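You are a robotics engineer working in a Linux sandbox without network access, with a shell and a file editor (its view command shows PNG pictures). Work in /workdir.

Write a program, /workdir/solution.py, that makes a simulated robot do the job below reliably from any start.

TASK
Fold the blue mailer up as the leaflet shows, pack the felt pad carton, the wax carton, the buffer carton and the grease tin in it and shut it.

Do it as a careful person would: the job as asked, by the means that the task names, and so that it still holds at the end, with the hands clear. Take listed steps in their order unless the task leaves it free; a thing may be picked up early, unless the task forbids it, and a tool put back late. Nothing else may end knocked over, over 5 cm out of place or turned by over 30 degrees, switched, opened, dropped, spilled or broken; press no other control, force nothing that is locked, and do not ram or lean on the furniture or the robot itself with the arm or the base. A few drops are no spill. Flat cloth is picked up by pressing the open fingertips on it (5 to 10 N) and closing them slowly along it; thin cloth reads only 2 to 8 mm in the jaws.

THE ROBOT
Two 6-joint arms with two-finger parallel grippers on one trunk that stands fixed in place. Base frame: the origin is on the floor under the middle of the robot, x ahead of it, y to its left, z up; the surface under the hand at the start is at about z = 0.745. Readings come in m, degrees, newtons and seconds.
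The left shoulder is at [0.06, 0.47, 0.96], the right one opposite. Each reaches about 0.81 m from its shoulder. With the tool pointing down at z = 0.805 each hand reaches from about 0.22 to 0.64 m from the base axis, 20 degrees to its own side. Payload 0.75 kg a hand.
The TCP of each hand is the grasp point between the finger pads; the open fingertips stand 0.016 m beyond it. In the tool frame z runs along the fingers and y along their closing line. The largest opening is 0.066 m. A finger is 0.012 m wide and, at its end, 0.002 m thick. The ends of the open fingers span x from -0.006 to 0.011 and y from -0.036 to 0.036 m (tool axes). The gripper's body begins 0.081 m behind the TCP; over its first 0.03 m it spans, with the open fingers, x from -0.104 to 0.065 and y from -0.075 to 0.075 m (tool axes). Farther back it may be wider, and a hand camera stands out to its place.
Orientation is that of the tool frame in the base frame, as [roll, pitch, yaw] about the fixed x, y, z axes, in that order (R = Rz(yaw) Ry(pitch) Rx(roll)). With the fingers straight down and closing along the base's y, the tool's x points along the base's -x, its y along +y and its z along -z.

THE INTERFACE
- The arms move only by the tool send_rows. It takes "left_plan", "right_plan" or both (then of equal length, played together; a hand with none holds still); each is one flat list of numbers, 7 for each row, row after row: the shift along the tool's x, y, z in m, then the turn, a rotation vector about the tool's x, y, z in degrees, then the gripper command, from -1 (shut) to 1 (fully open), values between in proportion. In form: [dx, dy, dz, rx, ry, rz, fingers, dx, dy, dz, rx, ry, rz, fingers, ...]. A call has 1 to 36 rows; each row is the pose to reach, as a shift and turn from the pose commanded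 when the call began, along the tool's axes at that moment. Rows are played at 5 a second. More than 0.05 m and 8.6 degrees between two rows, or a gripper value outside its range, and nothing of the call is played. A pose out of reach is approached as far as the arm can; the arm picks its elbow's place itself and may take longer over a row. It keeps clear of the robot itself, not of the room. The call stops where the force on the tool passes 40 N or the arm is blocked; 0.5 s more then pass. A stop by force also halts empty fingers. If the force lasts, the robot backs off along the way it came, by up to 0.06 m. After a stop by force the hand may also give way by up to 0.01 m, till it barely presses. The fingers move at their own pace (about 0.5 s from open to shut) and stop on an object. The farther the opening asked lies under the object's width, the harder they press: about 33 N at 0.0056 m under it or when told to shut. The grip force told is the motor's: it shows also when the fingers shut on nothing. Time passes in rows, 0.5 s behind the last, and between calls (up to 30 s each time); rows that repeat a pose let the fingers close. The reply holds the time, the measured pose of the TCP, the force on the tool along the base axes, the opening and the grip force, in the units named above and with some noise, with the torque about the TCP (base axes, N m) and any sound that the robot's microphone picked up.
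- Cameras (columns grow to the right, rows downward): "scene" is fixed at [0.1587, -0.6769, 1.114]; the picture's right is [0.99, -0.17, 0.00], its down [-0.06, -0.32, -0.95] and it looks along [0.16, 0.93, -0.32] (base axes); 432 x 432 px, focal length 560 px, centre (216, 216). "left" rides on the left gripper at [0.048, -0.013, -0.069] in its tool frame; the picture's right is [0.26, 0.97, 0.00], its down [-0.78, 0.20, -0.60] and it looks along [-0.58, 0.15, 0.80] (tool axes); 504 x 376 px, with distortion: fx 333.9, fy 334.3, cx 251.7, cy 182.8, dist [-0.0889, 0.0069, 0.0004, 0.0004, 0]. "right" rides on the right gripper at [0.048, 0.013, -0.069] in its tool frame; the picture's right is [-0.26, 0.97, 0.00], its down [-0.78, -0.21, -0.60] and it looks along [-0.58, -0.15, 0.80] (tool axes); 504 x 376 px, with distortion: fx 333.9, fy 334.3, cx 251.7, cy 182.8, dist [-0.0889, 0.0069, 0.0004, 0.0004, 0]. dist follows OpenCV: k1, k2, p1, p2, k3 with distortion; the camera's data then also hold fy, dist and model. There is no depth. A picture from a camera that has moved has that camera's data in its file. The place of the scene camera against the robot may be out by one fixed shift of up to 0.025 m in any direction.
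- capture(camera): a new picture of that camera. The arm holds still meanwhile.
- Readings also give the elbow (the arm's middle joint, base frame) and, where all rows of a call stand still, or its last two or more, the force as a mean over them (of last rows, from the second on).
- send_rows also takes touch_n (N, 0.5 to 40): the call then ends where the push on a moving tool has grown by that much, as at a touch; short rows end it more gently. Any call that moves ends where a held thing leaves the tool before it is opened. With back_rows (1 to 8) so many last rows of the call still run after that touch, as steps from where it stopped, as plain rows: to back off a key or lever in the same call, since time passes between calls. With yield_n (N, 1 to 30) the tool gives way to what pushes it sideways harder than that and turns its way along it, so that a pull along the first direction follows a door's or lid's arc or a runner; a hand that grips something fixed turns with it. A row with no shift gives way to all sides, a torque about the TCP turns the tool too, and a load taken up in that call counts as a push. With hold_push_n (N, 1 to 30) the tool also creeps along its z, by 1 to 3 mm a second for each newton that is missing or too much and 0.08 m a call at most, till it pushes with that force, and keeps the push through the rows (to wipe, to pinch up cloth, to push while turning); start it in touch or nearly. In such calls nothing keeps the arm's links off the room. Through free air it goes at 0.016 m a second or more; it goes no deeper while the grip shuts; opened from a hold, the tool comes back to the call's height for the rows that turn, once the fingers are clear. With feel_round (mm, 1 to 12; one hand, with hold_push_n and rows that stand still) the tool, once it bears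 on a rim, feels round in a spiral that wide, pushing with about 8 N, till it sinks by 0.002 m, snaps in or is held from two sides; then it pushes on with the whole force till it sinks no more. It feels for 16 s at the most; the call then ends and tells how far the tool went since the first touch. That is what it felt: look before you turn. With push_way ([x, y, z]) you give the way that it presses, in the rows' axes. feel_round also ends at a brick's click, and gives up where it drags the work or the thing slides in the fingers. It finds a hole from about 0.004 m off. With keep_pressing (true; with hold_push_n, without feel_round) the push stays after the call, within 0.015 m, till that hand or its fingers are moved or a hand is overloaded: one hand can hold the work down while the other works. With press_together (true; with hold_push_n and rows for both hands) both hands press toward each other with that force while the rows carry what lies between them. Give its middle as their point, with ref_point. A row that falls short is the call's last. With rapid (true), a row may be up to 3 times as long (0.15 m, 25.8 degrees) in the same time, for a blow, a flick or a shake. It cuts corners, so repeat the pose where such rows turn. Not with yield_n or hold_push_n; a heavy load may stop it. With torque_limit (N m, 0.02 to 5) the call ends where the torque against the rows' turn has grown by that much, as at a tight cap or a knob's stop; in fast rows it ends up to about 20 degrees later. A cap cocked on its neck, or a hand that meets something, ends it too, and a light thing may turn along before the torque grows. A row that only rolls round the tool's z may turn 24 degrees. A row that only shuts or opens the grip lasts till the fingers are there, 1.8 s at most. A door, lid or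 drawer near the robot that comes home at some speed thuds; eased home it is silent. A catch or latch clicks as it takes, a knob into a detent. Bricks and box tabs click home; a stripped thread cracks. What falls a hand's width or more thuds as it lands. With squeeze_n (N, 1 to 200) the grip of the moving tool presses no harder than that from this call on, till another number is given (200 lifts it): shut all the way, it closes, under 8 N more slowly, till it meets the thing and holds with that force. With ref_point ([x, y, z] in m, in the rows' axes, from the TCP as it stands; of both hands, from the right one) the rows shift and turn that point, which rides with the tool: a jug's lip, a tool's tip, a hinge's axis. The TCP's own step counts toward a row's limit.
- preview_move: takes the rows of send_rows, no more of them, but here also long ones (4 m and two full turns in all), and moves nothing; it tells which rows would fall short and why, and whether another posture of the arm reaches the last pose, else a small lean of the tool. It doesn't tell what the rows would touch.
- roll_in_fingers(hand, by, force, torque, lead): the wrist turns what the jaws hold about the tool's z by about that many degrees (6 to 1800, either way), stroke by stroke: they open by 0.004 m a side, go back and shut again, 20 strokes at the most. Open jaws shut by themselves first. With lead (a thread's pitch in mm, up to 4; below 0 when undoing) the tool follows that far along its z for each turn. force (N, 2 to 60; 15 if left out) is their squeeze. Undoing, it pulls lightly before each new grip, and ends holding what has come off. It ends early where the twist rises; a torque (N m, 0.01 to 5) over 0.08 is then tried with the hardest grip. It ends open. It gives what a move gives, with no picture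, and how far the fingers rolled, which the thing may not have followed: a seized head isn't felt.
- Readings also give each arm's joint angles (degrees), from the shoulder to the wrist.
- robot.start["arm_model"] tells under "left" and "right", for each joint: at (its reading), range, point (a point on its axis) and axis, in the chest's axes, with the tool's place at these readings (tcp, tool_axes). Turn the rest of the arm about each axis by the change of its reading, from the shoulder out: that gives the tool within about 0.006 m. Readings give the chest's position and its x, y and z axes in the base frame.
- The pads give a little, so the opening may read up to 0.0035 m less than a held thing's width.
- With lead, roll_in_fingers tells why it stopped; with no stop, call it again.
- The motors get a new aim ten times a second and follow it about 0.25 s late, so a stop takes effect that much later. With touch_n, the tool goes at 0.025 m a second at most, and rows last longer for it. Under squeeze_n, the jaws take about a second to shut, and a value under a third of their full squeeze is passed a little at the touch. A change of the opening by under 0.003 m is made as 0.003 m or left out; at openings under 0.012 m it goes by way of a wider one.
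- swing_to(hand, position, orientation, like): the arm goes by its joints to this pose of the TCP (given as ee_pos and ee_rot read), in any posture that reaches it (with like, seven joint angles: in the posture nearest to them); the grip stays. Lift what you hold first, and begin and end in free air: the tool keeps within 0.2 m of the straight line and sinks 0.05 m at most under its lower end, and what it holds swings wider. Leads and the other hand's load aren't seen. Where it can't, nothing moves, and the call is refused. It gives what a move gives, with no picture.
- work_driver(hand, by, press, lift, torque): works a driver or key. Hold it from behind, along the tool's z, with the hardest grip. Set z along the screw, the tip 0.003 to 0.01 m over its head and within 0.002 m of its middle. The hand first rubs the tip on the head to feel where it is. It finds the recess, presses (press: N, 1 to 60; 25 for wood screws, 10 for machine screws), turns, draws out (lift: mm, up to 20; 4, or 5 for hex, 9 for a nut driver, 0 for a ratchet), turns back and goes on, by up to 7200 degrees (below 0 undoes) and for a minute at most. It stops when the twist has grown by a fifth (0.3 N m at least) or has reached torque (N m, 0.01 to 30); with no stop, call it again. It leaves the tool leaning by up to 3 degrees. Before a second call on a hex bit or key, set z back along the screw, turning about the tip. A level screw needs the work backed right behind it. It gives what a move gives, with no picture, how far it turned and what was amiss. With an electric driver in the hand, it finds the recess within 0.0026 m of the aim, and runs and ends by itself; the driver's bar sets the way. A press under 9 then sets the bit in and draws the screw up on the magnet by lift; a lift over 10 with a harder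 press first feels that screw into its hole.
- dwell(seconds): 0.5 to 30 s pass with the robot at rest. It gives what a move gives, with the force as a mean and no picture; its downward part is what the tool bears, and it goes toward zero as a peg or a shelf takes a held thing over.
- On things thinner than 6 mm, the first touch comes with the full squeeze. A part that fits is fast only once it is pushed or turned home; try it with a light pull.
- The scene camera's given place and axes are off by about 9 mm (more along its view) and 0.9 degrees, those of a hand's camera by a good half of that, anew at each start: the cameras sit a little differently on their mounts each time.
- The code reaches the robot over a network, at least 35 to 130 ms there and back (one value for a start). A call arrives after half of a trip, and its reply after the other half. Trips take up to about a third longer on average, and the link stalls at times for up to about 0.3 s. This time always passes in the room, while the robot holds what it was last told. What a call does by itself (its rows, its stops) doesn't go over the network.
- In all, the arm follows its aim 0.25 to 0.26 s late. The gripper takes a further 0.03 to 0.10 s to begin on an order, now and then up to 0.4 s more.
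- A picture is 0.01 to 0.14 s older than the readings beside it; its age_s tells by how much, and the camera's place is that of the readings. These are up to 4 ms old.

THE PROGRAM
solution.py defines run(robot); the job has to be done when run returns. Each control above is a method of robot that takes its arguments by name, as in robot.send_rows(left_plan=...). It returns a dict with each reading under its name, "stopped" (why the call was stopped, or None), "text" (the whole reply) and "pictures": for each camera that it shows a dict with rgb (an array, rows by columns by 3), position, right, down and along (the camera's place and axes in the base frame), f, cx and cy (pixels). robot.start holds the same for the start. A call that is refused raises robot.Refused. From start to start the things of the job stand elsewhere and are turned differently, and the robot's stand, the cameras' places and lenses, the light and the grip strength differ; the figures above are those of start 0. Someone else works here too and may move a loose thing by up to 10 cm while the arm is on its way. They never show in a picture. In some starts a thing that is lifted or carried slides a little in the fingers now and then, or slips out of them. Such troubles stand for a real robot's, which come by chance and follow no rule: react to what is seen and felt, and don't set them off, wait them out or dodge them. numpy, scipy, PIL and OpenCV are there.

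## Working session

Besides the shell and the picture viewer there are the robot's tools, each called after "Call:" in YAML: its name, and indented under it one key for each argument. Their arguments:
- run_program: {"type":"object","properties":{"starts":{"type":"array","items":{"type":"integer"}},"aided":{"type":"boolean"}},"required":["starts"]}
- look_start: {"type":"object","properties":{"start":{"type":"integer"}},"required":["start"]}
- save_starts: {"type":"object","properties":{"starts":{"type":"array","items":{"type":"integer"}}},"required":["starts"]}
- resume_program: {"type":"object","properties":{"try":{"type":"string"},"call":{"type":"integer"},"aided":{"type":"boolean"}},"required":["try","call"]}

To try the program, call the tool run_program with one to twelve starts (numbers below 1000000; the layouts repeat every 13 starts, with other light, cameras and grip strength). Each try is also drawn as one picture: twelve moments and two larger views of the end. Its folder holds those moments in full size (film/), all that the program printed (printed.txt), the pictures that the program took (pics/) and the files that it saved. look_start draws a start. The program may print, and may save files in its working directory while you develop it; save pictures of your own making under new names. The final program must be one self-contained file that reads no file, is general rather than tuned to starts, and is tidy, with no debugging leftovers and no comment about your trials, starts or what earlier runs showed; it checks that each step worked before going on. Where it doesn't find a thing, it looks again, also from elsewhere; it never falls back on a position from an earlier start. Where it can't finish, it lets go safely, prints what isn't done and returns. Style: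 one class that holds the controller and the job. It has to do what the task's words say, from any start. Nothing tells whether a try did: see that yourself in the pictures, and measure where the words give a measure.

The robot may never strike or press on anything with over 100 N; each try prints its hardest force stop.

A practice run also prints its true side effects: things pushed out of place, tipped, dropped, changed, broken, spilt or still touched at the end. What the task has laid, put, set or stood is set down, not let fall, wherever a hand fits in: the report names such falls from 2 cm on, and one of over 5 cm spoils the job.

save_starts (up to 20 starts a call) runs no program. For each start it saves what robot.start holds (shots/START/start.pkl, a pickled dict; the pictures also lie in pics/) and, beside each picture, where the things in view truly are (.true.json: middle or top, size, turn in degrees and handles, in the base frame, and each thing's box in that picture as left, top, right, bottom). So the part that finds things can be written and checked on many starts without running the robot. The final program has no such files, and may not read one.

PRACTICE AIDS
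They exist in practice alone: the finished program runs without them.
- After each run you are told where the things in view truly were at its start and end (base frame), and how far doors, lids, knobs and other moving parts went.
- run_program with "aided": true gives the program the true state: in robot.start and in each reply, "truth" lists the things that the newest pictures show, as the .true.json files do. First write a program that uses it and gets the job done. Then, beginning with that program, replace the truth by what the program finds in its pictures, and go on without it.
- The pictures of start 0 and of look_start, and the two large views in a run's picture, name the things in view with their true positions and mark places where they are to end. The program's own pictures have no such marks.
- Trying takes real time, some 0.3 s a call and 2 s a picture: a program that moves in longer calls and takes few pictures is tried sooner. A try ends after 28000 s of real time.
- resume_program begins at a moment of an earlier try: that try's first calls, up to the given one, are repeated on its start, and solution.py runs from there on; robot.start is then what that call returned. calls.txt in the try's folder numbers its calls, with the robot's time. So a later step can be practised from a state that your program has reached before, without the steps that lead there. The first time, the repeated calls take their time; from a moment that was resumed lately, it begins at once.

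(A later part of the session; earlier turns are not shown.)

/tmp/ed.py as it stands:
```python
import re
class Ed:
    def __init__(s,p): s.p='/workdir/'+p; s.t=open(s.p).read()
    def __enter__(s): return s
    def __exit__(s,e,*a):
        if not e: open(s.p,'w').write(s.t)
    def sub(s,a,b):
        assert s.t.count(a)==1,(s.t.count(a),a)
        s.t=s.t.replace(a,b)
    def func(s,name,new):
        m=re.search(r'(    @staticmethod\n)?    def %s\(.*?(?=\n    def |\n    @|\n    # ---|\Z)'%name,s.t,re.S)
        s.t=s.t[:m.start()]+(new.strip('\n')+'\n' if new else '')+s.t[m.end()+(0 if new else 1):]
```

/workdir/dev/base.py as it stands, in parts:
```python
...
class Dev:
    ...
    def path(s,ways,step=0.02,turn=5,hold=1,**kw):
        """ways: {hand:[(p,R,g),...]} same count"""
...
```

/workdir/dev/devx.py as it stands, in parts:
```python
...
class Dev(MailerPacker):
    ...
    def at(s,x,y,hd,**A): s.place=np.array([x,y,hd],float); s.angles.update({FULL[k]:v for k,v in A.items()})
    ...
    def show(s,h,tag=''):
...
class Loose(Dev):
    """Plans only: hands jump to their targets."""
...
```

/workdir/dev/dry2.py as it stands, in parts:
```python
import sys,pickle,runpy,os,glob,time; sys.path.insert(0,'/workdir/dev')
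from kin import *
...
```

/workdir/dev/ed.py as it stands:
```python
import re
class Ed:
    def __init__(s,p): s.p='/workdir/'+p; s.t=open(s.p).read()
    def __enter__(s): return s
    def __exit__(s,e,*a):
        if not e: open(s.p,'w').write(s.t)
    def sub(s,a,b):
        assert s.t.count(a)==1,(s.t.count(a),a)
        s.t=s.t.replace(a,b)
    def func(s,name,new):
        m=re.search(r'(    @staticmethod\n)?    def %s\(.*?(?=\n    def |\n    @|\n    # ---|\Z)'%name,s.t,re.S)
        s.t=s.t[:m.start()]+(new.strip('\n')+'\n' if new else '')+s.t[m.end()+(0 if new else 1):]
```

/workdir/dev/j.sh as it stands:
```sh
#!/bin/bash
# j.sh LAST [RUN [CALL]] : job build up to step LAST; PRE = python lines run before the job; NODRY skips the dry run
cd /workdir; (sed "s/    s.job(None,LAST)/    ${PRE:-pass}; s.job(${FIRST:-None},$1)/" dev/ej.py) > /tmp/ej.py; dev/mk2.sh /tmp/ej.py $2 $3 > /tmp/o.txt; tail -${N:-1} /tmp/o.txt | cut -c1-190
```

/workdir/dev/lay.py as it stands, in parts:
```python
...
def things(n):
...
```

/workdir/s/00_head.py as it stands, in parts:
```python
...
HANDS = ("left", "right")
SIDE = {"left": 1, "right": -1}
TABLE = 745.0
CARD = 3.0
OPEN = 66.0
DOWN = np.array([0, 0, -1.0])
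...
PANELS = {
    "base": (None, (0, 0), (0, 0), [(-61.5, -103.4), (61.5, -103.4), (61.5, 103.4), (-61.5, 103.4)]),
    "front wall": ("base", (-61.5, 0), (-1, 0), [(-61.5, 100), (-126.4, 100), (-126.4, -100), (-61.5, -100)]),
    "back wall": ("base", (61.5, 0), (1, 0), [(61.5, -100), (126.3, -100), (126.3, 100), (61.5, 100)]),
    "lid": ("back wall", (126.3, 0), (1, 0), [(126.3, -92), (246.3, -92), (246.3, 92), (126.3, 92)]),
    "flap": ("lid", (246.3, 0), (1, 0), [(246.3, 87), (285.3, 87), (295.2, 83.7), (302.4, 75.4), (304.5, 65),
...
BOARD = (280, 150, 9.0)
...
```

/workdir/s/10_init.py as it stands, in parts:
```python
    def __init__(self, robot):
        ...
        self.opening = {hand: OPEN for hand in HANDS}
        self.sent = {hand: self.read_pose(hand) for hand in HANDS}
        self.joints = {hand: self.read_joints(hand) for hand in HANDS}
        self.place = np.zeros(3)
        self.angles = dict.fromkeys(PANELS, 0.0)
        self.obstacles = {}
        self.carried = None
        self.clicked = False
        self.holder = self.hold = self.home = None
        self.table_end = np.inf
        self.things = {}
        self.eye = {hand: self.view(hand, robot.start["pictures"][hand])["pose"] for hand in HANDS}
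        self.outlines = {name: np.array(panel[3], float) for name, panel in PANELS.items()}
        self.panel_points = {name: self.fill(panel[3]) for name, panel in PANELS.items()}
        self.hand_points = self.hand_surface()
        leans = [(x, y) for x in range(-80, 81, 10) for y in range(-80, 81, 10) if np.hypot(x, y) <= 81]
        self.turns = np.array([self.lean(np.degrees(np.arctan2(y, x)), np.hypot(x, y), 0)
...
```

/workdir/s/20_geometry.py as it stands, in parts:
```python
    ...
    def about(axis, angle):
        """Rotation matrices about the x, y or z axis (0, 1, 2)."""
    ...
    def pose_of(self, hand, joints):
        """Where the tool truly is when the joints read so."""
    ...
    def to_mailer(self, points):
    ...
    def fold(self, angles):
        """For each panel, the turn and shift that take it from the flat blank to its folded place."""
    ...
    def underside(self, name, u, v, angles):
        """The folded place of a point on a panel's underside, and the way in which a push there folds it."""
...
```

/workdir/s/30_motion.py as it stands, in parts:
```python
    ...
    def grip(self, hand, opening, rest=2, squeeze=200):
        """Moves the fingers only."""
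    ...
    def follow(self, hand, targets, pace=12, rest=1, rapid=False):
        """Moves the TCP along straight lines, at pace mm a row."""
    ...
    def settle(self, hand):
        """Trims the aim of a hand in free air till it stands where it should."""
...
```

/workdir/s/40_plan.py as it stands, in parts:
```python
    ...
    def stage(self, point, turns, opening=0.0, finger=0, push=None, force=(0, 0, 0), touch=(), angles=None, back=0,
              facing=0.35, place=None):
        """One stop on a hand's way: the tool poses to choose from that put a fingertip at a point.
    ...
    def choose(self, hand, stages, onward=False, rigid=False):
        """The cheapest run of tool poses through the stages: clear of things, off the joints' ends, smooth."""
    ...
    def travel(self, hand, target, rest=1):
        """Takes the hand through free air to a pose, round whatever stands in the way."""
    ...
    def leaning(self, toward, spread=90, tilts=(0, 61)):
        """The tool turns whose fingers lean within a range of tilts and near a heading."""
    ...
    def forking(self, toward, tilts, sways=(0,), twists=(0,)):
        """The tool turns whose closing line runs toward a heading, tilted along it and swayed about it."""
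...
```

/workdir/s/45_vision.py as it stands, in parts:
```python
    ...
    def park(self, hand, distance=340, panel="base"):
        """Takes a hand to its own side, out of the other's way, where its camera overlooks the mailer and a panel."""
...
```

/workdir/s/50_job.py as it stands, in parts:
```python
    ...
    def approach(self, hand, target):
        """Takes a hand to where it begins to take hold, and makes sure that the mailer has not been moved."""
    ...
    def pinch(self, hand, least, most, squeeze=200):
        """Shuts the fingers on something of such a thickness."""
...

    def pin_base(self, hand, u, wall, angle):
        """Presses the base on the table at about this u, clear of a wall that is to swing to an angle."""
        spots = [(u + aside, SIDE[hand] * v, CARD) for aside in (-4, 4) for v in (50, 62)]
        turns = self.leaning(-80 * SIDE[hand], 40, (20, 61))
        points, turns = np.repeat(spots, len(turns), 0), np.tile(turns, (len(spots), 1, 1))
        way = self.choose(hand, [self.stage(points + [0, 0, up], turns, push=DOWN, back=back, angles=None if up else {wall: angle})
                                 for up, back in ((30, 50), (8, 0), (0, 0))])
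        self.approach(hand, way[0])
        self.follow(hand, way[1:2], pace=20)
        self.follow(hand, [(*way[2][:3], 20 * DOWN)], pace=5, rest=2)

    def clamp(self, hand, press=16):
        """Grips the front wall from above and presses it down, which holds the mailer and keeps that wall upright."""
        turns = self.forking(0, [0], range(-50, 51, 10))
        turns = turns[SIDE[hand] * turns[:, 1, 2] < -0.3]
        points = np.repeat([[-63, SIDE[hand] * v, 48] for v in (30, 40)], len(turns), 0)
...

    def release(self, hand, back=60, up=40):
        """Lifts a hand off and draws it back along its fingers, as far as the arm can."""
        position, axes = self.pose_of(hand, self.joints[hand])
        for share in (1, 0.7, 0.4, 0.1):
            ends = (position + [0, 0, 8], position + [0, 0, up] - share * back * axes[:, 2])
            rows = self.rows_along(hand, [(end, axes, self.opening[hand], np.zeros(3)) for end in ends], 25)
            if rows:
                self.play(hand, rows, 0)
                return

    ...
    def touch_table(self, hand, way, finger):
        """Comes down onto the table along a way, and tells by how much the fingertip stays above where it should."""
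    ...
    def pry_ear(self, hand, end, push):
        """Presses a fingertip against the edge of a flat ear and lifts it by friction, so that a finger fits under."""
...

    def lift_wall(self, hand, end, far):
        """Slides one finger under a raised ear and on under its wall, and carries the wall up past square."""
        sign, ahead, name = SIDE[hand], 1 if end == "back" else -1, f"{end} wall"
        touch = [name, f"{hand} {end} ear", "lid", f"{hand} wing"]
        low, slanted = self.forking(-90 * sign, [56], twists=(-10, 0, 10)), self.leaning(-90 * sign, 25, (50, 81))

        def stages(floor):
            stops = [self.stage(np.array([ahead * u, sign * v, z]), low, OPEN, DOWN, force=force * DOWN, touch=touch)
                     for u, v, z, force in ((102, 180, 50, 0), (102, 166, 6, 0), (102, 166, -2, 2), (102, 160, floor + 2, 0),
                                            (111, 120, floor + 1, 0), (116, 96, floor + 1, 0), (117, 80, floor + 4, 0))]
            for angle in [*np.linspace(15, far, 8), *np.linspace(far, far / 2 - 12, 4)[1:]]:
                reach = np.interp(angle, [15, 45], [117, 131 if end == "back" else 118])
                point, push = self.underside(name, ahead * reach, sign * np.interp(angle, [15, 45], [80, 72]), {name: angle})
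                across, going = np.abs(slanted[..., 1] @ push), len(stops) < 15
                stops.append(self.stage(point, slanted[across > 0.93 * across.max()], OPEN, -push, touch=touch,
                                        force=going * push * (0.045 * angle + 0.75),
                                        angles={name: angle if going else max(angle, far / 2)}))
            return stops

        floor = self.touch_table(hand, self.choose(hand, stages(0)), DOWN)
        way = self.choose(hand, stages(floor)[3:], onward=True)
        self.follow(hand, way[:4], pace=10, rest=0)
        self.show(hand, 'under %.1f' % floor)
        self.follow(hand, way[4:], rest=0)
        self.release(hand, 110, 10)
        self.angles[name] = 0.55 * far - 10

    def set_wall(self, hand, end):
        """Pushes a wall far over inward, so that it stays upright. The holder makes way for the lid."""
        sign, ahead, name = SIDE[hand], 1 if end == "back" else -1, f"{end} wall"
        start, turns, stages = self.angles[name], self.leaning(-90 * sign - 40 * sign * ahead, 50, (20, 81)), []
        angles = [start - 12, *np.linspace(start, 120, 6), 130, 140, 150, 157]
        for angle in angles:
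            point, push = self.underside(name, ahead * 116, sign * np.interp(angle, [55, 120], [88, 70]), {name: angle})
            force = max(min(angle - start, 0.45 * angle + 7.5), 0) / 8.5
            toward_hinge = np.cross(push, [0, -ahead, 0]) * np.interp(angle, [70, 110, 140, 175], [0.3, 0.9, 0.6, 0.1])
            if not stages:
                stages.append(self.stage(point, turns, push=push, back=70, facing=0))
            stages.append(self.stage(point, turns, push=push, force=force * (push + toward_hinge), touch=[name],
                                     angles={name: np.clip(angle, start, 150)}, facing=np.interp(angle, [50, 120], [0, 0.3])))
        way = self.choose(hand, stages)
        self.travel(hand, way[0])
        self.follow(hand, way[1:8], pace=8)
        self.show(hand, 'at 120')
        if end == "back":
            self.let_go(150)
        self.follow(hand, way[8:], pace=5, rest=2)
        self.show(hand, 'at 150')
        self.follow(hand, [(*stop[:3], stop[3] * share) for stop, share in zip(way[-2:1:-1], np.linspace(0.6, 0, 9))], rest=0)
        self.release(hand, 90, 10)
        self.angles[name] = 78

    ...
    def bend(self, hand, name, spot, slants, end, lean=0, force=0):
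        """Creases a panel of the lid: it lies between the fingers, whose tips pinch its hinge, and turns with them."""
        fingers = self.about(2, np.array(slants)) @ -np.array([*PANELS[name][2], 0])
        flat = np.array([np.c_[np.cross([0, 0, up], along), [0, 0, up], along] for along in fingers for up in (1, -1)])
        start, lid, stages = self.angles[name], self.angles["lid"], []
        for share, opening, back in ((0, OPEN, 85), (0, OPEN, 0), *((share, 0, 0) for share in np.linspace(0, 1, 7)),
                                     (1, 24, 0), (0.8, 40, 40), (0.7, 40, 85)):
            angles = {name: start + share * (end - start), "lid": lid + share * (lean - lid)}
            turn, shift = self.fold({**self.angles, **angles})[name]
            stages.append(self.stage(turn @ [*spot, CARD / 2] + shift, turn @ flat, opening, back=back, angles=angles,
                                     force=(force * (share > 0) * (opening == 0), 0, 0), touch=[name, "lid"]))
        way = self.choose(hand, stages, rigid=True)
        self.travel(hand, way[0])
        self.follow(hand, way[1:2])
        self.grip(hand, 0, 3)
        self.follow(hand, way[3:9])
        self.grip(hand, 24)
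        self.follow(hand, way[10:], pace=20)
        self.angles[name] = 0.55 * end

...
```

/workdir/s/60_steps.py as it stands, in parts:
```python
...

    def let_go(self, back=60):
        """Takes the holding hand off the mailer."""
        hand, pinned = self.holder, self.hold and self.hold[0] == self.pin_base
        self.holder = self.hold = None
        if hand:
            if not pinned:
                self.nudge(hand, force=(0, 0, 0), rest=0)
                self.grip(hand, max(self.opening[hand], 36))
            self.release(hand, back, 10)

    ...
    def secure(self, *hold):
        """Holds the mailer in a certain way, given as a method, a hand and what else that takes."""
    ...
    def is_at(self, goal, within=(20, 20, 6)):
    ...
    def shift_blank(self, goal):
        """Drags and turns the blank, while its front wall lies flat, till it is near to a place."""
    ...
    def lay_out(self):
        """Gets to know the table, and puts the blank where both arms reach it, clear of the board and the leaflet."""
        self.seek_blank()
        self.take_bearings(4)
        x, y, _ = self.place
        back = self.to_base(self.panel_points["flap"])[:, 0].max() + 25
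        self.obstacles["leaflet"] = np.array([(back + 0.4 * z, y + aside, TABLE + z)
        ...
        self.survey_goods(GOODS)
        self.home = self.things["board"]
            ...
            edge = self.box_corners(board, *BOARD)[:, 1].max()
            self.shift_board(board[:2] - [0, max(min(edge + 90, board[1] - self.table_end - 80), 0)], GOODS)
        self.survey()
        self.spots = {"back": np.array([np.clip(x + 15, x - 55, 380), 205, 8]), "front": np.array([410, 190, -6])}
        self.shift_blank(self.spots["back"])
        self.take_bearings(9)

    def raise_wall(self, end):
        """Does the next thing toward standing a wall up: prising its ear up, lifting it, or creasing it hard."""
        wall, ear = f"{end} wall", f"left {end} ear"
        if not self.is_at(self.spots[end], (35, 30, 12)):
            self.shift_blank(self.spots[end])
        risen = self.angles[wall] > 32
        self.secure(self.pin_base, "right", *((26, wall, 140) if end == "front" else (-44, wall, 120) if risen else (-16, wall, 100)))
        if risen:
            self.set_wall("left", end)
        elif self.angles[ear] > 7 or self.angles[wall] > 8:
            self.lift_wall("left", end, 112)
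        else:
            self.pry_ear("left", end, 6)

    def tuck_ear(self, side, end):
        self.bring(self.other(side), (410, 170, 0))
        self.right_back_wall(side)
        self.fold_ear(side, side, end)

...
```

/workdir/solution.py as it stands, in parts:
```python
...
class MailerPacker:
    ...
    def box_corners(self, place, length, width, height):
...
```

```bash
cd /workdir; cat > /tmp/e.py <<'E'
import sys; sys.path.insert(0,'/workdir/dev')
from ed import Ed
with Ed('s/50_job.py') as e:
    e.func('pin_base','''
    def pin_base(self, hand, u, wall, angle):
        """Presses the base on the table near its middle line and this u, clear of a wall that swings to an angle."""
        spots = [(u + aside, SIDE[hand] * v, CARD) for aside in (-12, 0, 12) for v in (-20, 5, 30, 55)]
        turns = self.leaning(-65 * SIDE[hand], 35, (25, 61))
        points, turns = np.repeat(spots, len(turns), 0), np.tile(turns, (len(spots), 1, 1))
        stages = [self.stage(points + [0, 0, up], turns, push=DOWN, back=back, angles=None if up else {wall: angle})
                  for up, back in ((30, 50), (8, 0), (0, 0))]
        stages[-1]["cost"] += (((points - [u, -20 * SIDE[hand], CARD]) / [8, 15, 1]) ** 2).sum(1)
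        way = self.choose(hand, stages, rigid=True)
        self.approach(hand, way[0])
        self.follow(hand, way[1:2], pace=20)
        self.follow(hand, [(*way[2][:3], 21 * DOWN)], pace=5, rest=2)
        self.show(hand, 'pinned')
''')
    e.func('lift_wall','''
    def lift_wall(self, hand, end, depth, far):
        """Slides one finger under a raised ear, as far as its root or on under its wall, and carries the wall up."""
        sign, ahead, name = SIDE[hand], 1 if end == "back" else -1, f"{end} wall"
        touch = [name, f"{hand} {end} ear", "lid", f"{hand} wing"]
        low, slanted = self.forking(-90 * sign, [56], twists=(-10, 0, 10)), self.leaning(-90 * sign, 25, (50, 81))

        def stages(floor):
            stops = [self.stage(np.array([ahead * u, sign * v, z]), low, OPEN, DOWN, force=force * DOWN, touch=touch)
                     for u, v, z, force in ((102, 180, 50, 0), (102, 166, 6, 0), (102, 166, -2, 2), (102, 160, floor + 2, 0),
                                            (111, 125, floor + 2, 0), (116, 100 - depth, floor + 3, 0))]
            for angle in [*np.linspace(15, far, 8), *np.linspace(far, far / 2 - 15, 4)[1:]]:
                reach = np.interp(angle, [15, 45], [116, 134 if depth > 0 else 116])
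                point, push = self.underside(name, ahead * reach, sign * (100 - depth), {name: angle})
                across, going = np.abs(slanted[..., 1] @ push), len(stops) < 14
                stops.append(self.stage(point, slanted[across > 0.93 * across.max()], OPEN, -push, touch=touch,
                                        force=going * push * (0.045 * angle + 0.75),
                                        angles={name: angle if going else max(angle, far / 2 - 10)}))
            return stops

        floor = self.touch_table(hand, self.choose(hand, stages(0)), DOWN)
        way = self.choose(hand, stages(floor)[3:], onward=True)
        self.follow(hand, way[:3], pace=10, rest=0)
        self.show(hand, 'under %.1f' % floor)
        self.follow(hand, way[3:], rest=0)
        self.release(hand, 110, 10)
        self.angles[name] = 0.55 * far - 10

    def sweep_front_wall(self, hand):
        """One finger takes the front wall by its free edge and sweeps it far over inward, so that it stays upright."""
        name, front, start = "front wall", np.array([-1.0, 0, 0]), self.angles["front wall"]
        turns = self.forking(0, [15, 22], range(-30, 31, 10))
        places, turns = np.repeat([25, 45], len(turns)) * SIDE[hand], np.tile(turns, (2, 1, 1))
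        stages = []
        for angle in [start, start, *np.linspace(start, 155, 14), 130, 105, 80, 62]:
            point, push = self.underside(name, np.interp(angle, [60, 80], [-126.5, -118.5]), 0, {name: angle})
            point = point + np.outer(places, [0, 1, 0]) + turns[:, :, 2] * np.interp(angle, [60, 80], [8, 0])
            going = len(stages) < 16
            point = point + {0: [-8, 0, 50], 1: [-8, 0, 0]}.get(len(stages), 0)
            force = np.clip(angle - (start if going else 95), 0, 0.45 * angle + 7.5) / 9
            stages.append(self.stage(point, turns, 44, front, None, force * push, [name], {name: np.clip(angle, start if going else 78, 148)}))
        way = self.choose(hand, stages, rigid=True)
        self.travel(hand, way[0])
        self.follow(hand, way[1:16], pace=10, rest=2)
        self.show(hand, 'swept')
        self.follow(hand, way[16:], rest=0)
        self.release(hand, 70, 10)
        self.angles[name] = 78
''')
    e.func('set_wall','''
    def set_back_wall(self, hand):
        """Pushes the back wall far over inward, so that it stays upright. The holder makes way for the lid."""
        sign, name, start = SIDE[hand], "back wall", self.angles["back wall"]
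        turns, stages = self.leaning(-130 * sign, 50, (20, 81)), []
        for angle in [start - 12, *np.linspace(start, 128, 6), 138, 148, 157]:
            point, push = self.underside(name, 117, sign * np.interp(angle, [55, 120], [88, 55]), {name: angle})
            force = np.clip(angle - start, 0, 0.45 * angle + 7.5) / 8.5
            toward_hinge = np.cross(push, [0, -1, 0]) * np.interp(angle, [70, 110, 140, 175], [0.3, 0.9, 0.6, 0.1])
            if not stages:
                stages.append(self.stage(point, turns, push=push, back=70, facing=0))
            stages.append(self.stage(point, turns, push=push, force=force * (push + toward_hinge), touch=[name],
                                     angles={name: np.clip(angle, start, 150)}, facing=np.interp(angle, [50, 120], [0, 0.3])))
        way = self.choose(hand, stages)
        self.travel(hand, way[0])
        self.follow(hand, way[1:8], rest=0)
        self.show(hand, 'at 128')
        self.let_go(170, 45)
        self.follow(hand, way[8:], pace=10, rest=1)
        self.show(hand, 'at 150')
        self.follow(hand, [(*stop[:3], np.zeros(3)) for stop in way[-3:1:-1]], pace=30, rest=0)
        self.release(hand, 90, 10)
        self.angles[name] = 78
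''')
    e.sub('def release(self, hand, back=60, up=40):','def release(self, hand, back=60, up=40, pace=25):')
    e.sub('for end in ends], 25)','for end in ends], pace)')
with Ed('s/60_steps.py') as e:
    e.sub('def let_go(self, back=60):','def let_go(self, back=60, pace=25):')
    e.sub('self.release(hand, back, 10)','self.release(hand, back, 10, pace)')
    e.func('raise_wall','''
    def raise_wall(self, end):
        """Does the next thing toward standing a wall up: prising its ear up, lifting it, or creasing it hard."""
        wall, angle = f"{end} wall", self.angles[f"{end} wall"]
        if not self.is_at(self.spots[end], (35, 30, 14)):
            self.shift_blank(self.spots[end])
        self.secure(self.pin_base, "right", *((26, wall, 140) if end == "front" else (-35, wall, 120) if angle > 38 else (-5, wall, 108)))
        if angle < 12 and self.angles[f"left {end} ear"] < 7:
            self.pry_ear("left", end, 6)
        elif angle < 12:
            self.lift_wall("left", end, -5, 62)
        elif end == "front":
            self.sweep_front_wall("left")
        elif angle <= 38:
            self.lift_wall("left", end, 26, 118)
        else:
            self.set_back_wall("left")
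''')
E
python3 /tmp/e.py; cat > dev/e51.py <<'E'
def exp(s): pass
def run(robot):
    s=Loose(robot); s.log=[]; s.loud=False; s.fake=True; s.touch_table=lambda h,w,f:0; s.settle=lambda h:0; s.approach=lambda h,t:s.follow(h,[t]); s.rows_along=lambda *a:None
    q0={h:s.joints[h].copy() for h in HANDS}
    def pin(*a):
        s.pin_base('right',*a); s.holder='right'; s.hold=(s.pin_base,); p,R=s.pose_of('right',s.joints['right']); s.log.append(('[%d,%d]'%tuple(s.to_mailer(p+R@[2,0,16])[:2]),0,0))
    for x,y,hd,end in PL:
        s.obstacles={'goods':np.array([(a,b,TABLE+27) for a in range(250,600,12) for b in range(-300,y-270,12)]),'leaf':np.array([(x+330+.4*z,y+a,TABLE+z) for a in range(-260,261,20) for z in range(0,261,20)])}
        s.angles=dict.fromkeys(PANELS,0.); s.at(x,y,hd,bw=0 if end=='back' else 78); s.joints.update({h:q.copy() for h,q in q0.items()})
        def f():
            s.park('left')
            if end=='back':
                pin(-5,'back wall',108); s.pry_ear('left',end,6); s.at(x,y,hd,lbe=15); s.lift_wall('left',end,-5,62); s.lift_wall('left',end,26,118); s.at(x,y,hd,bw=50)
                s.park('left'); pin(-35,'back wall',120); s.let_go=lambda *a:0; s.set_back_wall('left')
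            else:
                pin(26,'front wall',140); s.pry_ear('left',end,6); s.at(x,y,hd,lfe=15); s.lift_wall('left',end,-5,62); s.sweep_front_wall('left')
        s.log=[]; s.loud=LOUD
        try: f()
        except RuntimeError as e: s.log.append(('X',999,-99))
        print(x,y,hd,' '.join(n if n[0]=='[' else '%s:%.0f/%.0f'%(n[:4],c,g) for n,c,g in s.log if n!='park'),flush=True)
E
(cat dev/e51.py; echo "LOUD=False; PL=[(x,y,hd,'back') for x,y in ((300,160),(340,160),(310,185)) for hd in (-10,5,20)]+[(x,y,hd,'front') for x,y in ((370,160),(400,160),(390,185)) for hd in (-25,-10,5)]") > /tmp/x.py; time dev/mk2.sh /tmp/x.py
```

```text
300 160 -10 pin_:42/-6 [-16,-5] pry_:1/59 pry_:29/59 lift:34/13 lift:218/13 lift:170/0 lift:211/-9 pin_:57/-14 [-22,19] set_:109/-3
300 160 5 pin_:33/1 [-17,-4] pry_:1/62 pry_:32/62 lift:34/13 lift:628/13 lift:172/0 lift:837/-15 pin_:46/-11 [-23,-4] set_:73/1
300 160 20 pin_:22/3 [-4,-4] pry_:1/62 pry_:57/62 lift:36/13 lift:1061/9 lift:179/0 lift:296/-14 pin_:39/-7 [-47,20] set_:73/-1
340 160 -10 pin_:19/9 [-16,-4] pry_:1/62 pry_:34/62 lift:34/13 lift:162/13 lift:172/0 lift:179/0 pin_:41/-6 [-47,20] set_:139/-2
340 160 5 pin_:9/16 [-17,-4] pry_:1/62 pry_:38/62 lift:34/13 lift:451/13 lift:171/0 lift:213/-9 pin_:29/-2 [-47,-5] set_:83/-1
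340 160 20 pin_:9/16 [-16,-4] pry_:1/62 pry_:73/62 lift:36/13 lift:1283/9 lift:174/0 lift:293/-14 pin_:15/4 [-34,-5] set_:71/1
310 185 -10 pin_:42/-8 [6,-4] pry_:1/62 pry_:32/62 lift:33/13 lift:180/13 lift:170/0 lift:211/-9 pin_:46/-11 [-22,-5] set_:112/-3
310 185 5 pin_:28/1 [-16,-4] pry_:1/62 pry_:36/62 lift:34/13 lift:478/13 lift:171/0 lift:861/-15 pin_:46/-11 [-23,-5] set_:74/1
310 185 20 pin_:18/3 [-4,-5] pry_:1/62 pry_:64/62 lift:36/13 lift:1128/9 lift:178/0 lift:294/-14 pin_:35/-2 [-47,-29] set_:73/-1
370 160 -25 pin_:49/1 [38,-29] pry_:2/35 pry_:409/11 lift:32/13 lift:182/13 swee:11/13
370 160 -10 pin_:49/1 [38,-30] pry_:2/35 pry_:355/11 lift:34/13 lift:587/13 swee:36/8
370 160 5 pin_:44/-2 [13,-30] pry_:2/35 pry_:354/11 lift:103/0 lift:1132/-20 swee:163/-2
400 160 -25 pin_:54/1 [38,-29] pry_:2/35 pry_:495/11 lift:32/13 lift:146/13 swee:8/20
400 160 -10 pin_:54/1 [38,-29] pry_:2/35 pry_:334/11 lift:34/13 lift:439/13 swee:20/13
400 160 5 pin_:48/-2 [14,-29] pry_:2/35 pry_:452/11 lift:44/9 lift:1100/-4 swee:13/10
390 185 -25 pin_:61/1 [38,-30] pry_:2/35 pry_:510/11 lift:32/13 lift:145/13 swee:9/20
390 185 -10 pin_:59/1 [26,-54] pry_:2/35 pry_:354/11 lift:34/13 lift:406/13 swee:6/18
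390 185 5 pin_:55/-2 [14,-29] pry_:2/35 pry_:508/11 lift:76/1 lift:1118/-13 swee:22/10
dry ok: robot 0 s, cpu 57.9 s, max rotvec step 0.0
real	0m58.549s
user	1m7.833s
sys	0m11.110s
```

```bash
cd /workdir; sed -i 's/s.touch_table=lambda h,w,f:0;/s.touch_table=lambda h,w,f:s.follow(h,w[:3]) or 0;/' dev/e51.py; (cat dev/e51.py; echo "LOUD=True; PL=[(340,160,5,'back'),(400,160,-15,'front')]") > /tmp/x.py; dev/mk2.sh /tmp/x.py | grep -v ^park | cut -c1-200
```

```text
choose l q5 105 cost 1 gap 40 | -140/57/-15
choose r q5 24 cost 9 gap 19 23 16 | 45/42/-135 45/42/-135 45/42/-135
choose l q5 69 cost 1 gap 40 40 40 40 40 40 40 40 40 40 40 | -161/21/-20 -161/21/-20 -161/21/-20 -161/21/-20
choose l q5 69 cost 1 gap 40 40 40 40 40 40 40 40 40 40 40 | -161/21/-20 -161/21/-20 -161/21/-20 -161/21/-20
choose l q5 69 cost 34 gap 40 23 15 19 19 20 13 20 20 19 17 18 22 23 17 19 14 | -100/56/-90 -100/56/-90 -106/73/-119 -108/63/-102
choose l q5 65 cost 32 gap 19 19 20 13 20 20 19 17 18 22 23 17 19 14 | -100/56/-90 -108/63/-102 -106/73/-134 -108/63/-102
choose l q5 -69 cost 171 gap 40 23 15 19 19 4 0 3 3 4 5 8 14 11 9 5 3 | -100/56/-90 -100/56/-90 -106/73/-179 -97/81/-143 lw:b[-37  42 -73] 8 lbe:b[ 27  42 -52] 12
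choose l q5 -65 cost 166 gap 19 19 4 0 3 3 4 5 8 14 11 9 5 3 | -100/56/-90 -106/73/-104 -106/73/166 -97/81/-143 lw:b[-37  42 -73] 8 lbe:b[ 27  42 -52] 12
choose l q5 -71 cost 1 gap 40 | -95/60/-75
choose r q5 27 cost 29 gap 21 12 -2 | 56/36/-146 56/36/-146 56/36/-146 lid:b[-30 -74 -94] -1 rw:b[  20  -80 -116] 5
choose l q5 98 cost 86 gap 22 -1 3 6 7 7 7 8 10 10 7 | -129/64/159 -153/67/168 -162/63/177 180/50/-180 lw:b[-48   8 -96] 0 lw:f 11
340 160 5 pin_:9/16 [-17,-4] pry_:1/62 pry_:1/62 lift:34/13 lift:32/13 lift:171/0 lift:166/0 pin_:29/-2 [-47,-5] set_:86/-1
choose l q5 90 cost 1 gap 24 | -97/54/7
choose r q5 36 cost 53 gap 20 1 3 | 56/36/-41 56/36/-41 56/36/-41 lid:b[ 68  31 -62] 3 rw:b[ 68  36 -66] 6
choose l q5 52 cost 2 gap 40 37 35 35 37 39 40 40 40 40 40 | -145/12/-35 -145/12/-35 -145/12/-35 -145/12/-35
choose l q5 52 cost 1 gap 40 37 35 35 37 39 40 40 40 40 40 | -145/12/-35 -145/12/-35 -145/12/-35 -145/12/-35
choose l q5 66 cost 33 gap 40 23 15 19 19 20 13 20 22 27 32 37 39 40 36 24 14 | -80/56/90 -80/56/90 -72/63/117 -72/63/102
choose l q5 61 cost 29 gap 19 19 20 13 20 22 27 32 37 39 40 36 24 14 | -80/56/90 -72/63/102 -72/63/132 -72/63/102
choose l q5 28 cost 14 gap 40 32 30 31 31 31 31 29 29 29 29 30 27 23 18 13 25 29 28 30 | -66/33/-28 -66/33/-28 -66/33/-28 -66/33/-28
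400 160 -15 pin_:53/1 [38,-29] pry_:2/35 pry_:1/35 lift:33/13 lift:29/13 swee:14/13
dry ok: robot 0 s, cpu 7.0 s, max rotvec step 0.0
```

```bash
cd /workdir; cat > /tmp/e.py <<'E'
import sys; sys.path.insert(0,'/workdir/dev')
from ed import Ed
with Ed('s/50_job.py') as e:
    e.sub('[116, 134 if depth > 0 else 116]','[116, 128 if depth > 0 else 116]')
with Ed('s/60_steps.py') as e:
    e.sub('self.lift_wall("left", end, 26, 118)','self.lift_wall("left", end, 21, 120)')
    e.sub('min(edge + 90, board[1]','min(edge + 105, board[1]')
    e.sub('''        self.spots = {"back": np.array([np.clip(x + 15, x - 55, 380), 205, 8]), "front": np.array([410, 190, -6])}
''','''        y = max(self.box_corners(self.things["board"], *BOARD)[:, 1].max() + 260, 160)
        self.spots = {"back": np.array([min(x + 15, 340), y, 5]), "front": np.array([400, y, -12])}
''')
with Ed('s/10_init.py') as e:
    e.sub('self.holder = self.hold = self.home = None','self.holder = self.hold = self.home = self.spots = None')
E
python3 /tmp/e.py
START=6 N=4 PRE="s.step=0; s.spots={'back':np.array([340,165,5]),'front':np.array([400,165,-12])}; s.shift_blank(s.spots['back']); s.trace=3; s.strict=1" dev/j.sh 1 095_start6 140
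```

```text
park l q5 85 cost 0 gap 40 | -78/60/-75
sweep_fro l q5 30 cost 6 gap 40 29 33 40 40 40 40 40 40 40 40 40 34 31 22 19 31 40 40 40 | -0/15/-90 -0/15/-90 -0/15/-90 -0/15/-90
park l q5 64 cost 1 gap 40 | -60/32/57
dry ok: robot 246 s, cpu 13.5 s, max rotvec step 8.1state at 295.0 for 095_start6 call 140 time 295.0
```

Call:
resume_program:
  try: "095_start6"
  call: 140
  aided: true

```text
start 6: the program ran to its end; ended at 525 s after 150 calls; force stops 0; side effects: spares kit was pushed out of place; spares box is still touched; picture: runs/098_start6/film.png
truly, at the start (base frame, m): blue mailer middle [0.36, 0.341, 0.746], turned -64.0 degrees; felt pad carton middle [0.549, -0.035, 0.763], turned -101.0 degrees; blue mailer inside top [0.364, 0.343, 0.748], turned -64.0 degrees; wax carton middle [0.483, -0.021, 0.763], turned -101.0 degrees; buffer carton middle [0.418, -0.008, 0.763], turned -101.0 degrees; grease tin middle [0.341, -0.036, 0.763], turned -101.0 degrees; spares board middle [0.453, -0.015, 0.749], turned -101.0 degrees; blue mailer right inner wall middle [0.453, 0.156, 0.746], turned to 0.0 degrees (shut 90.0, open 0.0); blue mailer right front ear middle [0.334, 0.186, 0.746], turned to -0.0 degrees (shut 90.0, open 0.0); blue mailer front wall middle [0.276, 0.3, 0.746], turned to 0.0 degrees (shut 90.0, open 0.0); blue mailer right wall top middle [0.437, 0.188, 0.746], turned to 0.0 degrees (shut 90.0, open 0.0); blue mailer back wall middle [0.444, 0.383, 0.746], turned to -0.0 degrees (shut 90.0, open 0.0); blue mailer left outer wall middle [0.299, 0.463, 0.746], turned to 0.0 degrees (shut 90.0, open 0.0); blue mailer right outer wall middle [0.421, 0.22, 0.746], turned to 0.0 degrees (shut 90.0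, open 0.0); blue mailer left front ear middle [0.22, 0.414, 0.746], turned to -0.0 degrees (shut 90.0, open 0.0); blue mailer left back ear middle [0.386, 0.497, 0.746], turned to 0.0 degrees (shut 90.0, open 0.0)
truly, at the end (base frame, m): blue mailer middle [0.357, 0.164, 0.746], turned -83.0 degrees; felt pad carton middle [0.556, -0.209, 0.763], turned -98.0 degrees; blue mailer inside top [0.361, 0.165, 0.748], turned -83.0 degrees; wax carton middle [0.488, -0.199, 0.763], turned -98.0 degrees; buffer carton middle [0.423, -0.19, 0.763], turned -98.0 degrees; grease tin middle [0.347, -0.218, 0.763], turned -98.0 degrees; blue mailer front wall middle [0.264, 0.153, 0.747], turned to 0.1 degrees (shut 90.0, open 0.0); blue mailer back wall middle [0.45, 0.176, 0.749], turned to 3.9 degrees (shut 90.0, open 0.0); blue mailer right outer wall middle [0.374, 0.029, 0.747], turned to 0.0 degrees (shut 90.0, open 0.0); blue mailer right front ear middle [0.281, 0.026, 0.747], turned to 0.1 degrees (shut 90.0, open 0.0); blue mailer right wall top middle [0.378, -0.006, 0.747], turned to 0.0 degrees (shut 90.0, open 0.0); blue mailer left outer wall middle [0.34, 0.299, 0.747], turned to 0.0 degrees (shut 90.0, open 0.0); blue mailer right back ear middle [0.464, 0.049, 0.749], turned to 0.1 degrees (shut 90.0, open 0.0); blue mailer left front ear middle [0.249, 0.279, 0.747], turned to 0.1 degrees (shut 90.0, open 0.0); blue mailer left back ear middle [0.433, 0.292, 0.769], turned to 49.2 degrees (shut 90.0, open 0.0); blue mailer right inner wall middle [0.382, -0.041, 0.747], turned to -0.0 degrees (shut 90.0, open 0.0)
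truly, parts that move: blue mailer right inner wall turns from 90 (shut) to 0 (open) degrees: 0 at the start, 0 to 0 on the way, -0 at the end; blue mailer right front ear turns from 90 (shut) to 0 (open) degrees: -0 at the start, -0 to 0.1 on the way, 0.1 at the end; blue mailer front wall turns from 90 (shut) to 0 (open) degrees: 0 at the start, 0 to 0.1 on the way, 0.1 at the end; blue mailer right wall top turns from 90 (shut) to 0 (open) degrees: 0 at the start, 0 to 0 on the way, 0 at the end; blue mailer back wall turns from 90 (shut) to 0 (open) degrees: -0 at the start, -0 to 18.7 on the way, 3.9 at the end; blue mailer left outer wall turns from 90 (shut) to 0 (open) degrees: 0 at the start, 0 to 0 on the way, 0 at the end; blue mailer right outer wall turns from 90 (shut) to 0 (open) degrees: 0 at the start, 0 to 0 on the way, 0 at the end; blue mailer left front ear turns from 90 (shut) to 0 (open) degrees: -0 at the start, -0 to 0.1 on the way, 0.1 at the end
 e-1,2,0 bw=0 lbe=13
3 l 115,91,33 e 2,4,0 F -8,5,2 w66.0  lbe=31
@377.3 under 1.1 l 115,91,33 e 2,4,0 F -8,5,2 w66.0 
3 l 93,102,50 e 2,5,-3 F 11,1,-11 w66.0  M357,164,7 lbe=38 bw=19
6 l 78,100,73 e -3,-1,3 F 0,0,2 w66.0  M357,164,7 lbe=88 bw=2
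9 l 82,101,71 e 0,-1,2 F -6,2,5 w66.0  lbe=87
11 l 106,96,46 e 3,3,1 F -7,2,4 w66.0  lbe=71
@388 obs5 0.10 356,167,8 e-1,3,1 bw=3 lbe=51(47)
3 l 114,87,33 e 1,1,1 F -6,2,4 w66.0  lbe=47 bw=4
@397.6 under 1.4 l 114,87,33 e 1,1,1 F -6,2,4 w66.0 
3 l 91,98,52 e -1,1,-2 F 7,-0,-6 w66.0  lbe=80 bw=5
6 l 77,100,72 e -3,-1,2 F 1,1,3 w66.0  lbe=88
9 l 81,101,70 e -0,-0,1 F -7,2,4 w66.0  lbe=86 bw=2
11 l 106,95,45 e 2,2,0 F -4,2,3 w66.0  lbe=69
@409 obs6 0.10 356,167,8 e-1,3,1 bw=3 lbe=53(49)
3 l 115,88,31 e 2,2,-2 F -6,2,3 w66.0  lbe=49 bw=4
@421.1 under 1.1 l 115,88,31 e 2,2,-2 F -6,2,3 w66.0 
3 l 91,99,51 e -0,2,-2 F 7,-1,-7 w66.0  lbe=75 bw=5
6 l 77,102,71 e -4,1,1 F 2,0,3 w66.0  lbe=84
9 l 82,102,68 e -0,1,-0 F -5,2,4 w66.0  bw=2
11 l 105,96,45 e 2,3,-0 F -7,3,3 w66.0  lbe=65
@433 obs7 0.11 356,167,7 e-1,3,0 bw=3 lbe=53(49)
3 l 113,88,31 e 0,2,-1 F -6,2,5 w66.0  lbe=49 bw=4
@443.9 under 1.0 l 113,88,31 e 0,2,-1 F -6,2,5 w66.0 
3 l 88,99,52 e -3,2,-2 F 7,0,-6 w66.0  lbe=77
6 l 76,101,72 e -5,-0,2 F 1,0,3 w66.0  lbe=86
9 l 80,103,68 e -1,1,-1 F -6,2,4 w66.0  lbe=83 bw=2
11 l 103,96,43 e 0,3,-1 F -6,3,4 w66.0  lbe=62
@456 obs8 0.12 356,167,8 e-1,3,1 bw=3 lbe=53(49)
3 l 115,88,34 e 2,2,2 F -6,2,4 w66.0  lbe=49 bw=4
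@467.4 under 1.2 l 115,88,34 e 2,2,2 F -6,2,4 w66.0 
3 l 91,98,55 e -0,1,2 F 7,-1,-6 w66.0  lbe=80
6 l 77,101,74 e -3,0,4 F 2,-0,3 w66.0  lbe=85
9 l 81,102,71 e -0,1,2 F -6,2,3 w66.0  lbe=84 bw=2
11 l 106,96,47 e 3,3,2 F -6,2,4 w66.0  lbe=67
@479 obs9 0.12 356,167,8 e-1,3,1 bw=3 lbe=53(49)
3 l 114,88,34 e 2,1,1 F -5,2,3 w66.0  lbe=49 bw=4
@491.7 under 1.5 l 114,88,34 e 2,1,1 F -5,2,3 w66.0 
3 l 91,98,53 e -0,2,-0 F 7,-1,-6 w66.0  lbe=78
6 l 77,101,72 e -3,-0,2 F 2,1,4 w66.0  lbe=86
9 l 81,102,70 e -0,1,1 F -7,1,4 w66.0  lbe=85 bw=2
11 l 105,96,44 e 2,3,-1 F -7,2,4 w66.0  lbe=63
@503 obs10 0.12 356,168,7 e-1,4,0 bw=3 lbe=53(49)
3 l 114,87,33 e 2,1,0 F -5,1,4 w66.0  lbe=49 bw=4
@512.0 under 1.3 l 114,87,33 e 2,1,0 F -5,1,4 w66.0 
3 l 90,98,52 e -1,1,-1 F 7,-1,-6 w66.0  lbe=79
6 l 77,100,73 e -3,-1,3 F 1,0,2 w66.0  lbe=86
9 l 82,101,70 e 0,0,1 F -6,2,4 w66.0  lbe=85 bw=2
11 l 106,95,44 e 2,2,-0 F -6,2,3 w66.0  lbe=66
@524 obs11 0.12 357,167,8 e-0,3,1 bw=3 lbe=53(49)
ERR it did not get the back wall up
 bw=4 lbe=49
```

```bash
cd /workdir; cp s/50_job.py dev/old_job_98.py; cat > /tmp/e.py <<'E'
import sys; sys.path.insert(0,'/workdir/dev')
from ed import Ed
with Ed('s/50_job.py') as e:
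    e.func('set_back_wall','')
    e.func('lift_wall','''
    def astride(self, name, slants):
        """The tool turns, on the flat blank, that have a panel between the fingers and point at its hinge aslant."""
        fingers = self.about(2, np.array(slants)) @ -np.array([*PANELS[name][2], 0])
        return np.array([np.c_[np.cross([0, 0, up], along), [0, 0, up], along] for along in fingers for up in (1, -1)])

    def fold_wall(self, hand, end, far=156):
        """Pinches a raised ear at its root, and swings the wall by it far past square, so that it stays upright."""
        sign, ahead = SIDE[hand], 1 if end == "back" else -1
        wall, ear, start = f"{end} wall", f"{hand} {end} ear", self.angles[f"{end} wall"]
        slants = -sign * ahead * np.array([10, 20, 30, 40])

        def held(angle, opening=0, back=0, force=(0, 0, 0)):
            angles = {wall: angle, ear: np.interp(angle, [0, 70, 110, 156], [46, 12, -4, -36])}
            turn, shift = self.fold({**self.angles, **angles})[ear]
            return self.stage(turn @ [ahead * 106, sign * 105, CARD / 2] + shift, turn @ self.astride(ear, slants), opening,
                              back=back, force=force, angles=angles, touch=[wall, ear, "lid", f"{hand} wing"])

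        stages = []
        for v, up, share in ((185, 40, 0), (170, 4, 0), (145, 4, 0), (118, 6, 1)):
            point, push = self.underside(wall, ahead * 102, sign * v, {})
            turn = self.fold({**self.angles, ear: np.interp(start, [0, 70], [40, 12])})[ear][0]
            stages.append(self.stage(point + push * (up - min(0.7 * start, 25)), turn @ self.astride(ear, share * slants),
                                     OPEN, -push, touch=[wall, ear] if stages else ()))
        stages.append(held(start, 14))
        for angle in (*np.linspace(start, 100, 7)[1:], *np.linspace(100, far, 5)[1:]):
            push = self.underside(wall, 0, 0, {wall: angle})[1]
            stages.append(held(angle, force=push * min(1 + angle / 30, 4) + DOWN * np.interp(angle, [60, 100, 156], [0, 8, 11])))
        stages += [held(angle, force=5 * DOWN) for angle in (130, 110, 88)] + [held(88, 36, back) for back in (0, 45, 90)]
        way = self.choose(hand, stages, rigid=True)
        self.travel(hand, way[0])
        self.follow(hand, way[1:2])
        self.settle(hand)
        self.follow(hand, way[2:5], pace=10, rest=2)
        self.pinch(hand, 0.5, 9)
        self.follow(hand, way[5:11], rest=0)
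        self.show(hand, 'at 100')
        if end == "back":
            self.let_go(170)
        self.follow(hand, way[11:15], rest=2)
        self.show(hand, 'at end')
        self.follow(hand, way[15:18], rest=0)
        self.grip(hand, 36)
        self.follow(hand, way[18:], pace=20, rest=0)
        self.angles.update({wall: 80, ear: 0})
''')
    e.sub('''        fingers = self.about(2, np.array(slants)) @ -np.array([*PANELS[name][2], 0])
        flat = np.array([np.c_[np.cross([0, 0, up], along), [0, 0, up], along] for along in fingers for up in (1, -1)])
        start, lid, stages = self.angles[name], self.angles["lid"], []
''','''        flat, start, lid, stages = self.astride(name, slants), self.angles[name], self.angles["lid"], []
''')
    e.sub('def release(self, hand, back=60, up=40, pace=25):','def release(self, hand, back=60, up=40):')
    e.sub('for end in ends], pace)','for end in ends], 25)')
with Ed('s/60_steps.py') as e:
    e.sub('def let_go(self, back=60, pace=25):','def let_go(self, back=60):')
    e.sub('self.release(hand, back, 10, pace)','self.release(hand, back, 10)')
    e.func('raise_wall','''
    def raise_wall(self, end):
        """Does the next thing toward standing a wall up: prising its ear off the table, or swinging it by that ear."""
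        wall = f"{end} wall"
        if not self.is_at(self.spots[end], (35, 30, 14)):
            self.shift_blank(self.spots[end])
        self.secure(self.pin_base, "right", *((26, wall, 140) if end == "front" else (0, wall, 100)))
        if self.angles[wall] + self.angles[f"left {end} ear"] < 9 and self.angles[wall] < 20:
            self.pry_ear("left", end, 6)
        else:
            self.fold_wall("left", end)
''')
t=open('/workdir/dev/e51.py').read()
a=t.index("            if end=='back':"); b=t.index("        s.log=[]; s.loud=LOUD")
t=t[:a]+"""            s.let_go=lambda *a:0; ch=s.choose
            if end=='back': pin(0,'back wall',100); s.joints['right']=q0['right'].copy()
            else: pin(26,'front wall',140)
            s.pry_ear('left',end,6); s.angles['left %s ear'%end]=15; s.fold_wall('left',end)
"""+t[b:]
open('/workdir/dev/e51.py','w').write(t)
E
python3 /tmp/e.py; (cat dev/e51.py; echo "LOUD=True; PL=[(340,160,5,'back'),(290,160,-10,'back'),(290,160,20,'back'),(400,160,-15,'front'),(400,160,0,'front')]") > /tmp/x.py; dev/mk2.sh /tmp/x.py | grep -v "^park\|cost [0-2] " | cut -c1-220
```

```text
choose r q5 24 cost 8 gap 30 27 15 | 45/42/-135 45/42/-135 45/42/-135
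choose l q5 -57 cost 144 gap 40 32 32 22 7 19 15 14 8 9 6 3 9 13 20 10 3 10 10 26 40 | -90/50/-90 -87/61/-137 -83/50/105 -86/70/-178 lw:b[-58  -3 -51] 30 lbe:b[ 17   0 -34] 30
340 160 5 pin_:8/15 [0,-4] pry_:1/62 pry_:1/62 fold:144/3
choose r q5 40 cost 30 gap 28 8 2 | 72/32/-102 72/32/-102 72/32/-102 lid:b[ 67 -34 -64] 4 bw:b[ 76 -19 -53] 11
choose l q5 -64 cost 136 gap 40 32 32 14 -2 19 21 19 17 16 16 16 17 20 24 18 16 16 16 40 40 | -90/50/-90 -95/54/-132 -70/48/96 -86/60/-178 leaf:b[-135   44 -168] 28 lbe:b[ 26   0 -31] 33
290 160 -10 pin_:30/2 [-11,20] pry_:1/62 pry_:1/62 fold:136/-2
choose r q5 25 cost 13 gap 28 21 8 | 56/36/64 56/36/64 56/36/64 lid:b[-33  84 -80] 9 rw:b[ -54   83 -131] 21
choose l q5 -49 cost 290 gap 40 32 32 22 7 19 15 14 8 9 6 2 -2 -4 -6 -2 3 8 8 2 -6 | -90/50/-90 -87/61/-137 -83/50/105 -86/70/-178 lbe:b[ 17   0 -34] 30 lw:b[-67 -28 -45] 36
290 160 20 pin_:13/8 [-11,-5] pry_:1/62 pry_:1/62 fold:290/-6
choose r q5 36 cost 53 gap 20 1 3 | 56/36/-41 56/36/-41 56/36/-41 lid:b[ 68  31 -62] 3 rw:b[ 68  36 -66] 6
choose l q5 -65 cost 189 gap 40 32 32 19 7 19 15 14 8 9 6 3 9 13 -1 10 3 10 10 26 40 | -90/50/90 -93/61/137 -97/50/-105 -94/70/178 lw:b[-111  -17  -95] 1 lfe:b[ 17   0 -34] 30
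400 160 -15 pin_:53/1 [38,-29] pry_:2/35 pry_:1/35 fold:189/-1
choose r q5 24 cost 54 gap 40 27 -4 | 45/42/75 45/42/75 45/42/75 fw:f -2 rfe:f 9
choose l q5 -54 cost 454 gap 26 12 12 -24 -33 -8 15 14 8 9 6 3 9 13 -1 10 3 10 10 26 40 | -90/50/90 -93/61/137 -97/50/-105 -94/70/178 lfe:b[ 17   0 -34] 30 right:f 104
400 160 0 pin_:54/-4 [13,-29] pry_:2/35 pry_:1/35 fold:454/-33
dry ok: robot 0 s, cpu 8.5 s, max rotvec step 0.0
```

```bash
cd /workdir; sed -i 's/\[ahead \* 106, sign \* 105, CARD/[ahead * 111, sign * 105, CARD/' s/50_job.py; head -24 runs/098_start6/printed.txt | cut -c1-120; awk '$2>355 && $2<372{print $1,$2,$4}' runs/098_start6/calls.txt | tr '\n' ';'
```

```text
@310 obs0 0.11 354,173,11 e-1,2,0
@327 obs1 0.10 355,167,8 e-1,2,1
== 0 back wall up @327
@336 obs2 0.10 356,167,8 e-0,2,1
@340.3 pinned r -17,-10,3 e -0,-5,-2 F -1,-1,14 w0.0  M356,165,7
@342 obs3 0.13 356,167,8 e-0,2,1
@357.6 floor 1.2 l 94,123,7 e 3,-0,1 F -6,9,2 w66.0  M356,164,7
3 l 95,119,26 e 5,-1,1 F 1,6,-5 w66.0  M357,164,7 lbe=21
5 l 94,111,41 e 4,-2,3 F 1,6,-2 w66.0  lbe=37
@359.8 pried l 94,111,41 e 4,-2,3 F 1,6,-2 w66.0 
@364 obs4 0.10 356,166,7 e-1,2,0 bw=0 lbe=13
3 l 115,91,33 e 2,4,0 F -8,5,2 w66.0  lbe=31
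@377.3 under 1.1 l 115,91,33 e 2,4,0 F -8,5,2 w66.0 
3 l 93,102,50 e 2,5,-3 F 11,1,-11 w66.0  M357,164,7 lbe=38 bw=19
6 l 78,100,73 e -3,-1,3 F 0,0,2 w66.0  M357,164,7 lbe=88 bw=2
9 l 82,101,71 e 0,-1,2 F -6,2,5 w66.0  lbe=87
11 l 106,96,46 e 3,3,1 F -7,2,4 w66.0  lbe=71
@388 obs5 0.10 356,167,8 e-1,3,1 bw=3 lbe=51(47)
3 l 114,87,33 e 1,1,1 F -6,2,4 w66.0  lbe=47 bw=4
@397.6 under 1.4 l 114,87,33 e 1,1,1 F -6,2,4 w66.0 
3 l 91,98,52 e -1,1,-2 F 7,-0,-6 w66.0  lbe=80 bw=5
6 l 77,100,72 e -3,-1,2 F 1,1,3 w66.0  lbe=88
9 l 81,101,70 e -0,-0,1 F -7,2,4 w66.0  lbe=86 bw=2
11 l 106,95,45 e 2,2,0 F -4,2,3 w66.0  lbe=69
180 355.9 send_rows;181 357.6 send_rows;182 358.8 send_rows;183 359.8 send_rows;184 361.4 send_rows;185 364.2 send_rows;186 364.3 capture;187 364.4 capture;188 367.9 send_rows;189 369.5 send_rows;190 370.4 send_rows;191 371.4 send_rows;
```

```bash
cd /workdir; START=6 N=3 PRE="s.survey('back wall','left back ear'); s.angles['left back ear']=13; s.trace=2; s.strict=1" dev/j.sh 1 098_start6 185
```

```text
fold_wall l q5 -65 cost 168 gap 40 31 31 10 -1 20 18 18 13 14 11 7 13 15 -1 14 7 15 15 31 40 | -90/50/91 -93/61/137 -97/50/-105 -94/70/178 lw:b[-104  -22  -98] 0 lfe:b[ 22   0 -32] 32
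park l q5 -61 cost 1 gap 40 | -41/50/68
dry ok: robot 159 s, cpu 7.2 s, max rotvec step 8.0state at 364.2 for 098_start6 call 185 time 364.2
```

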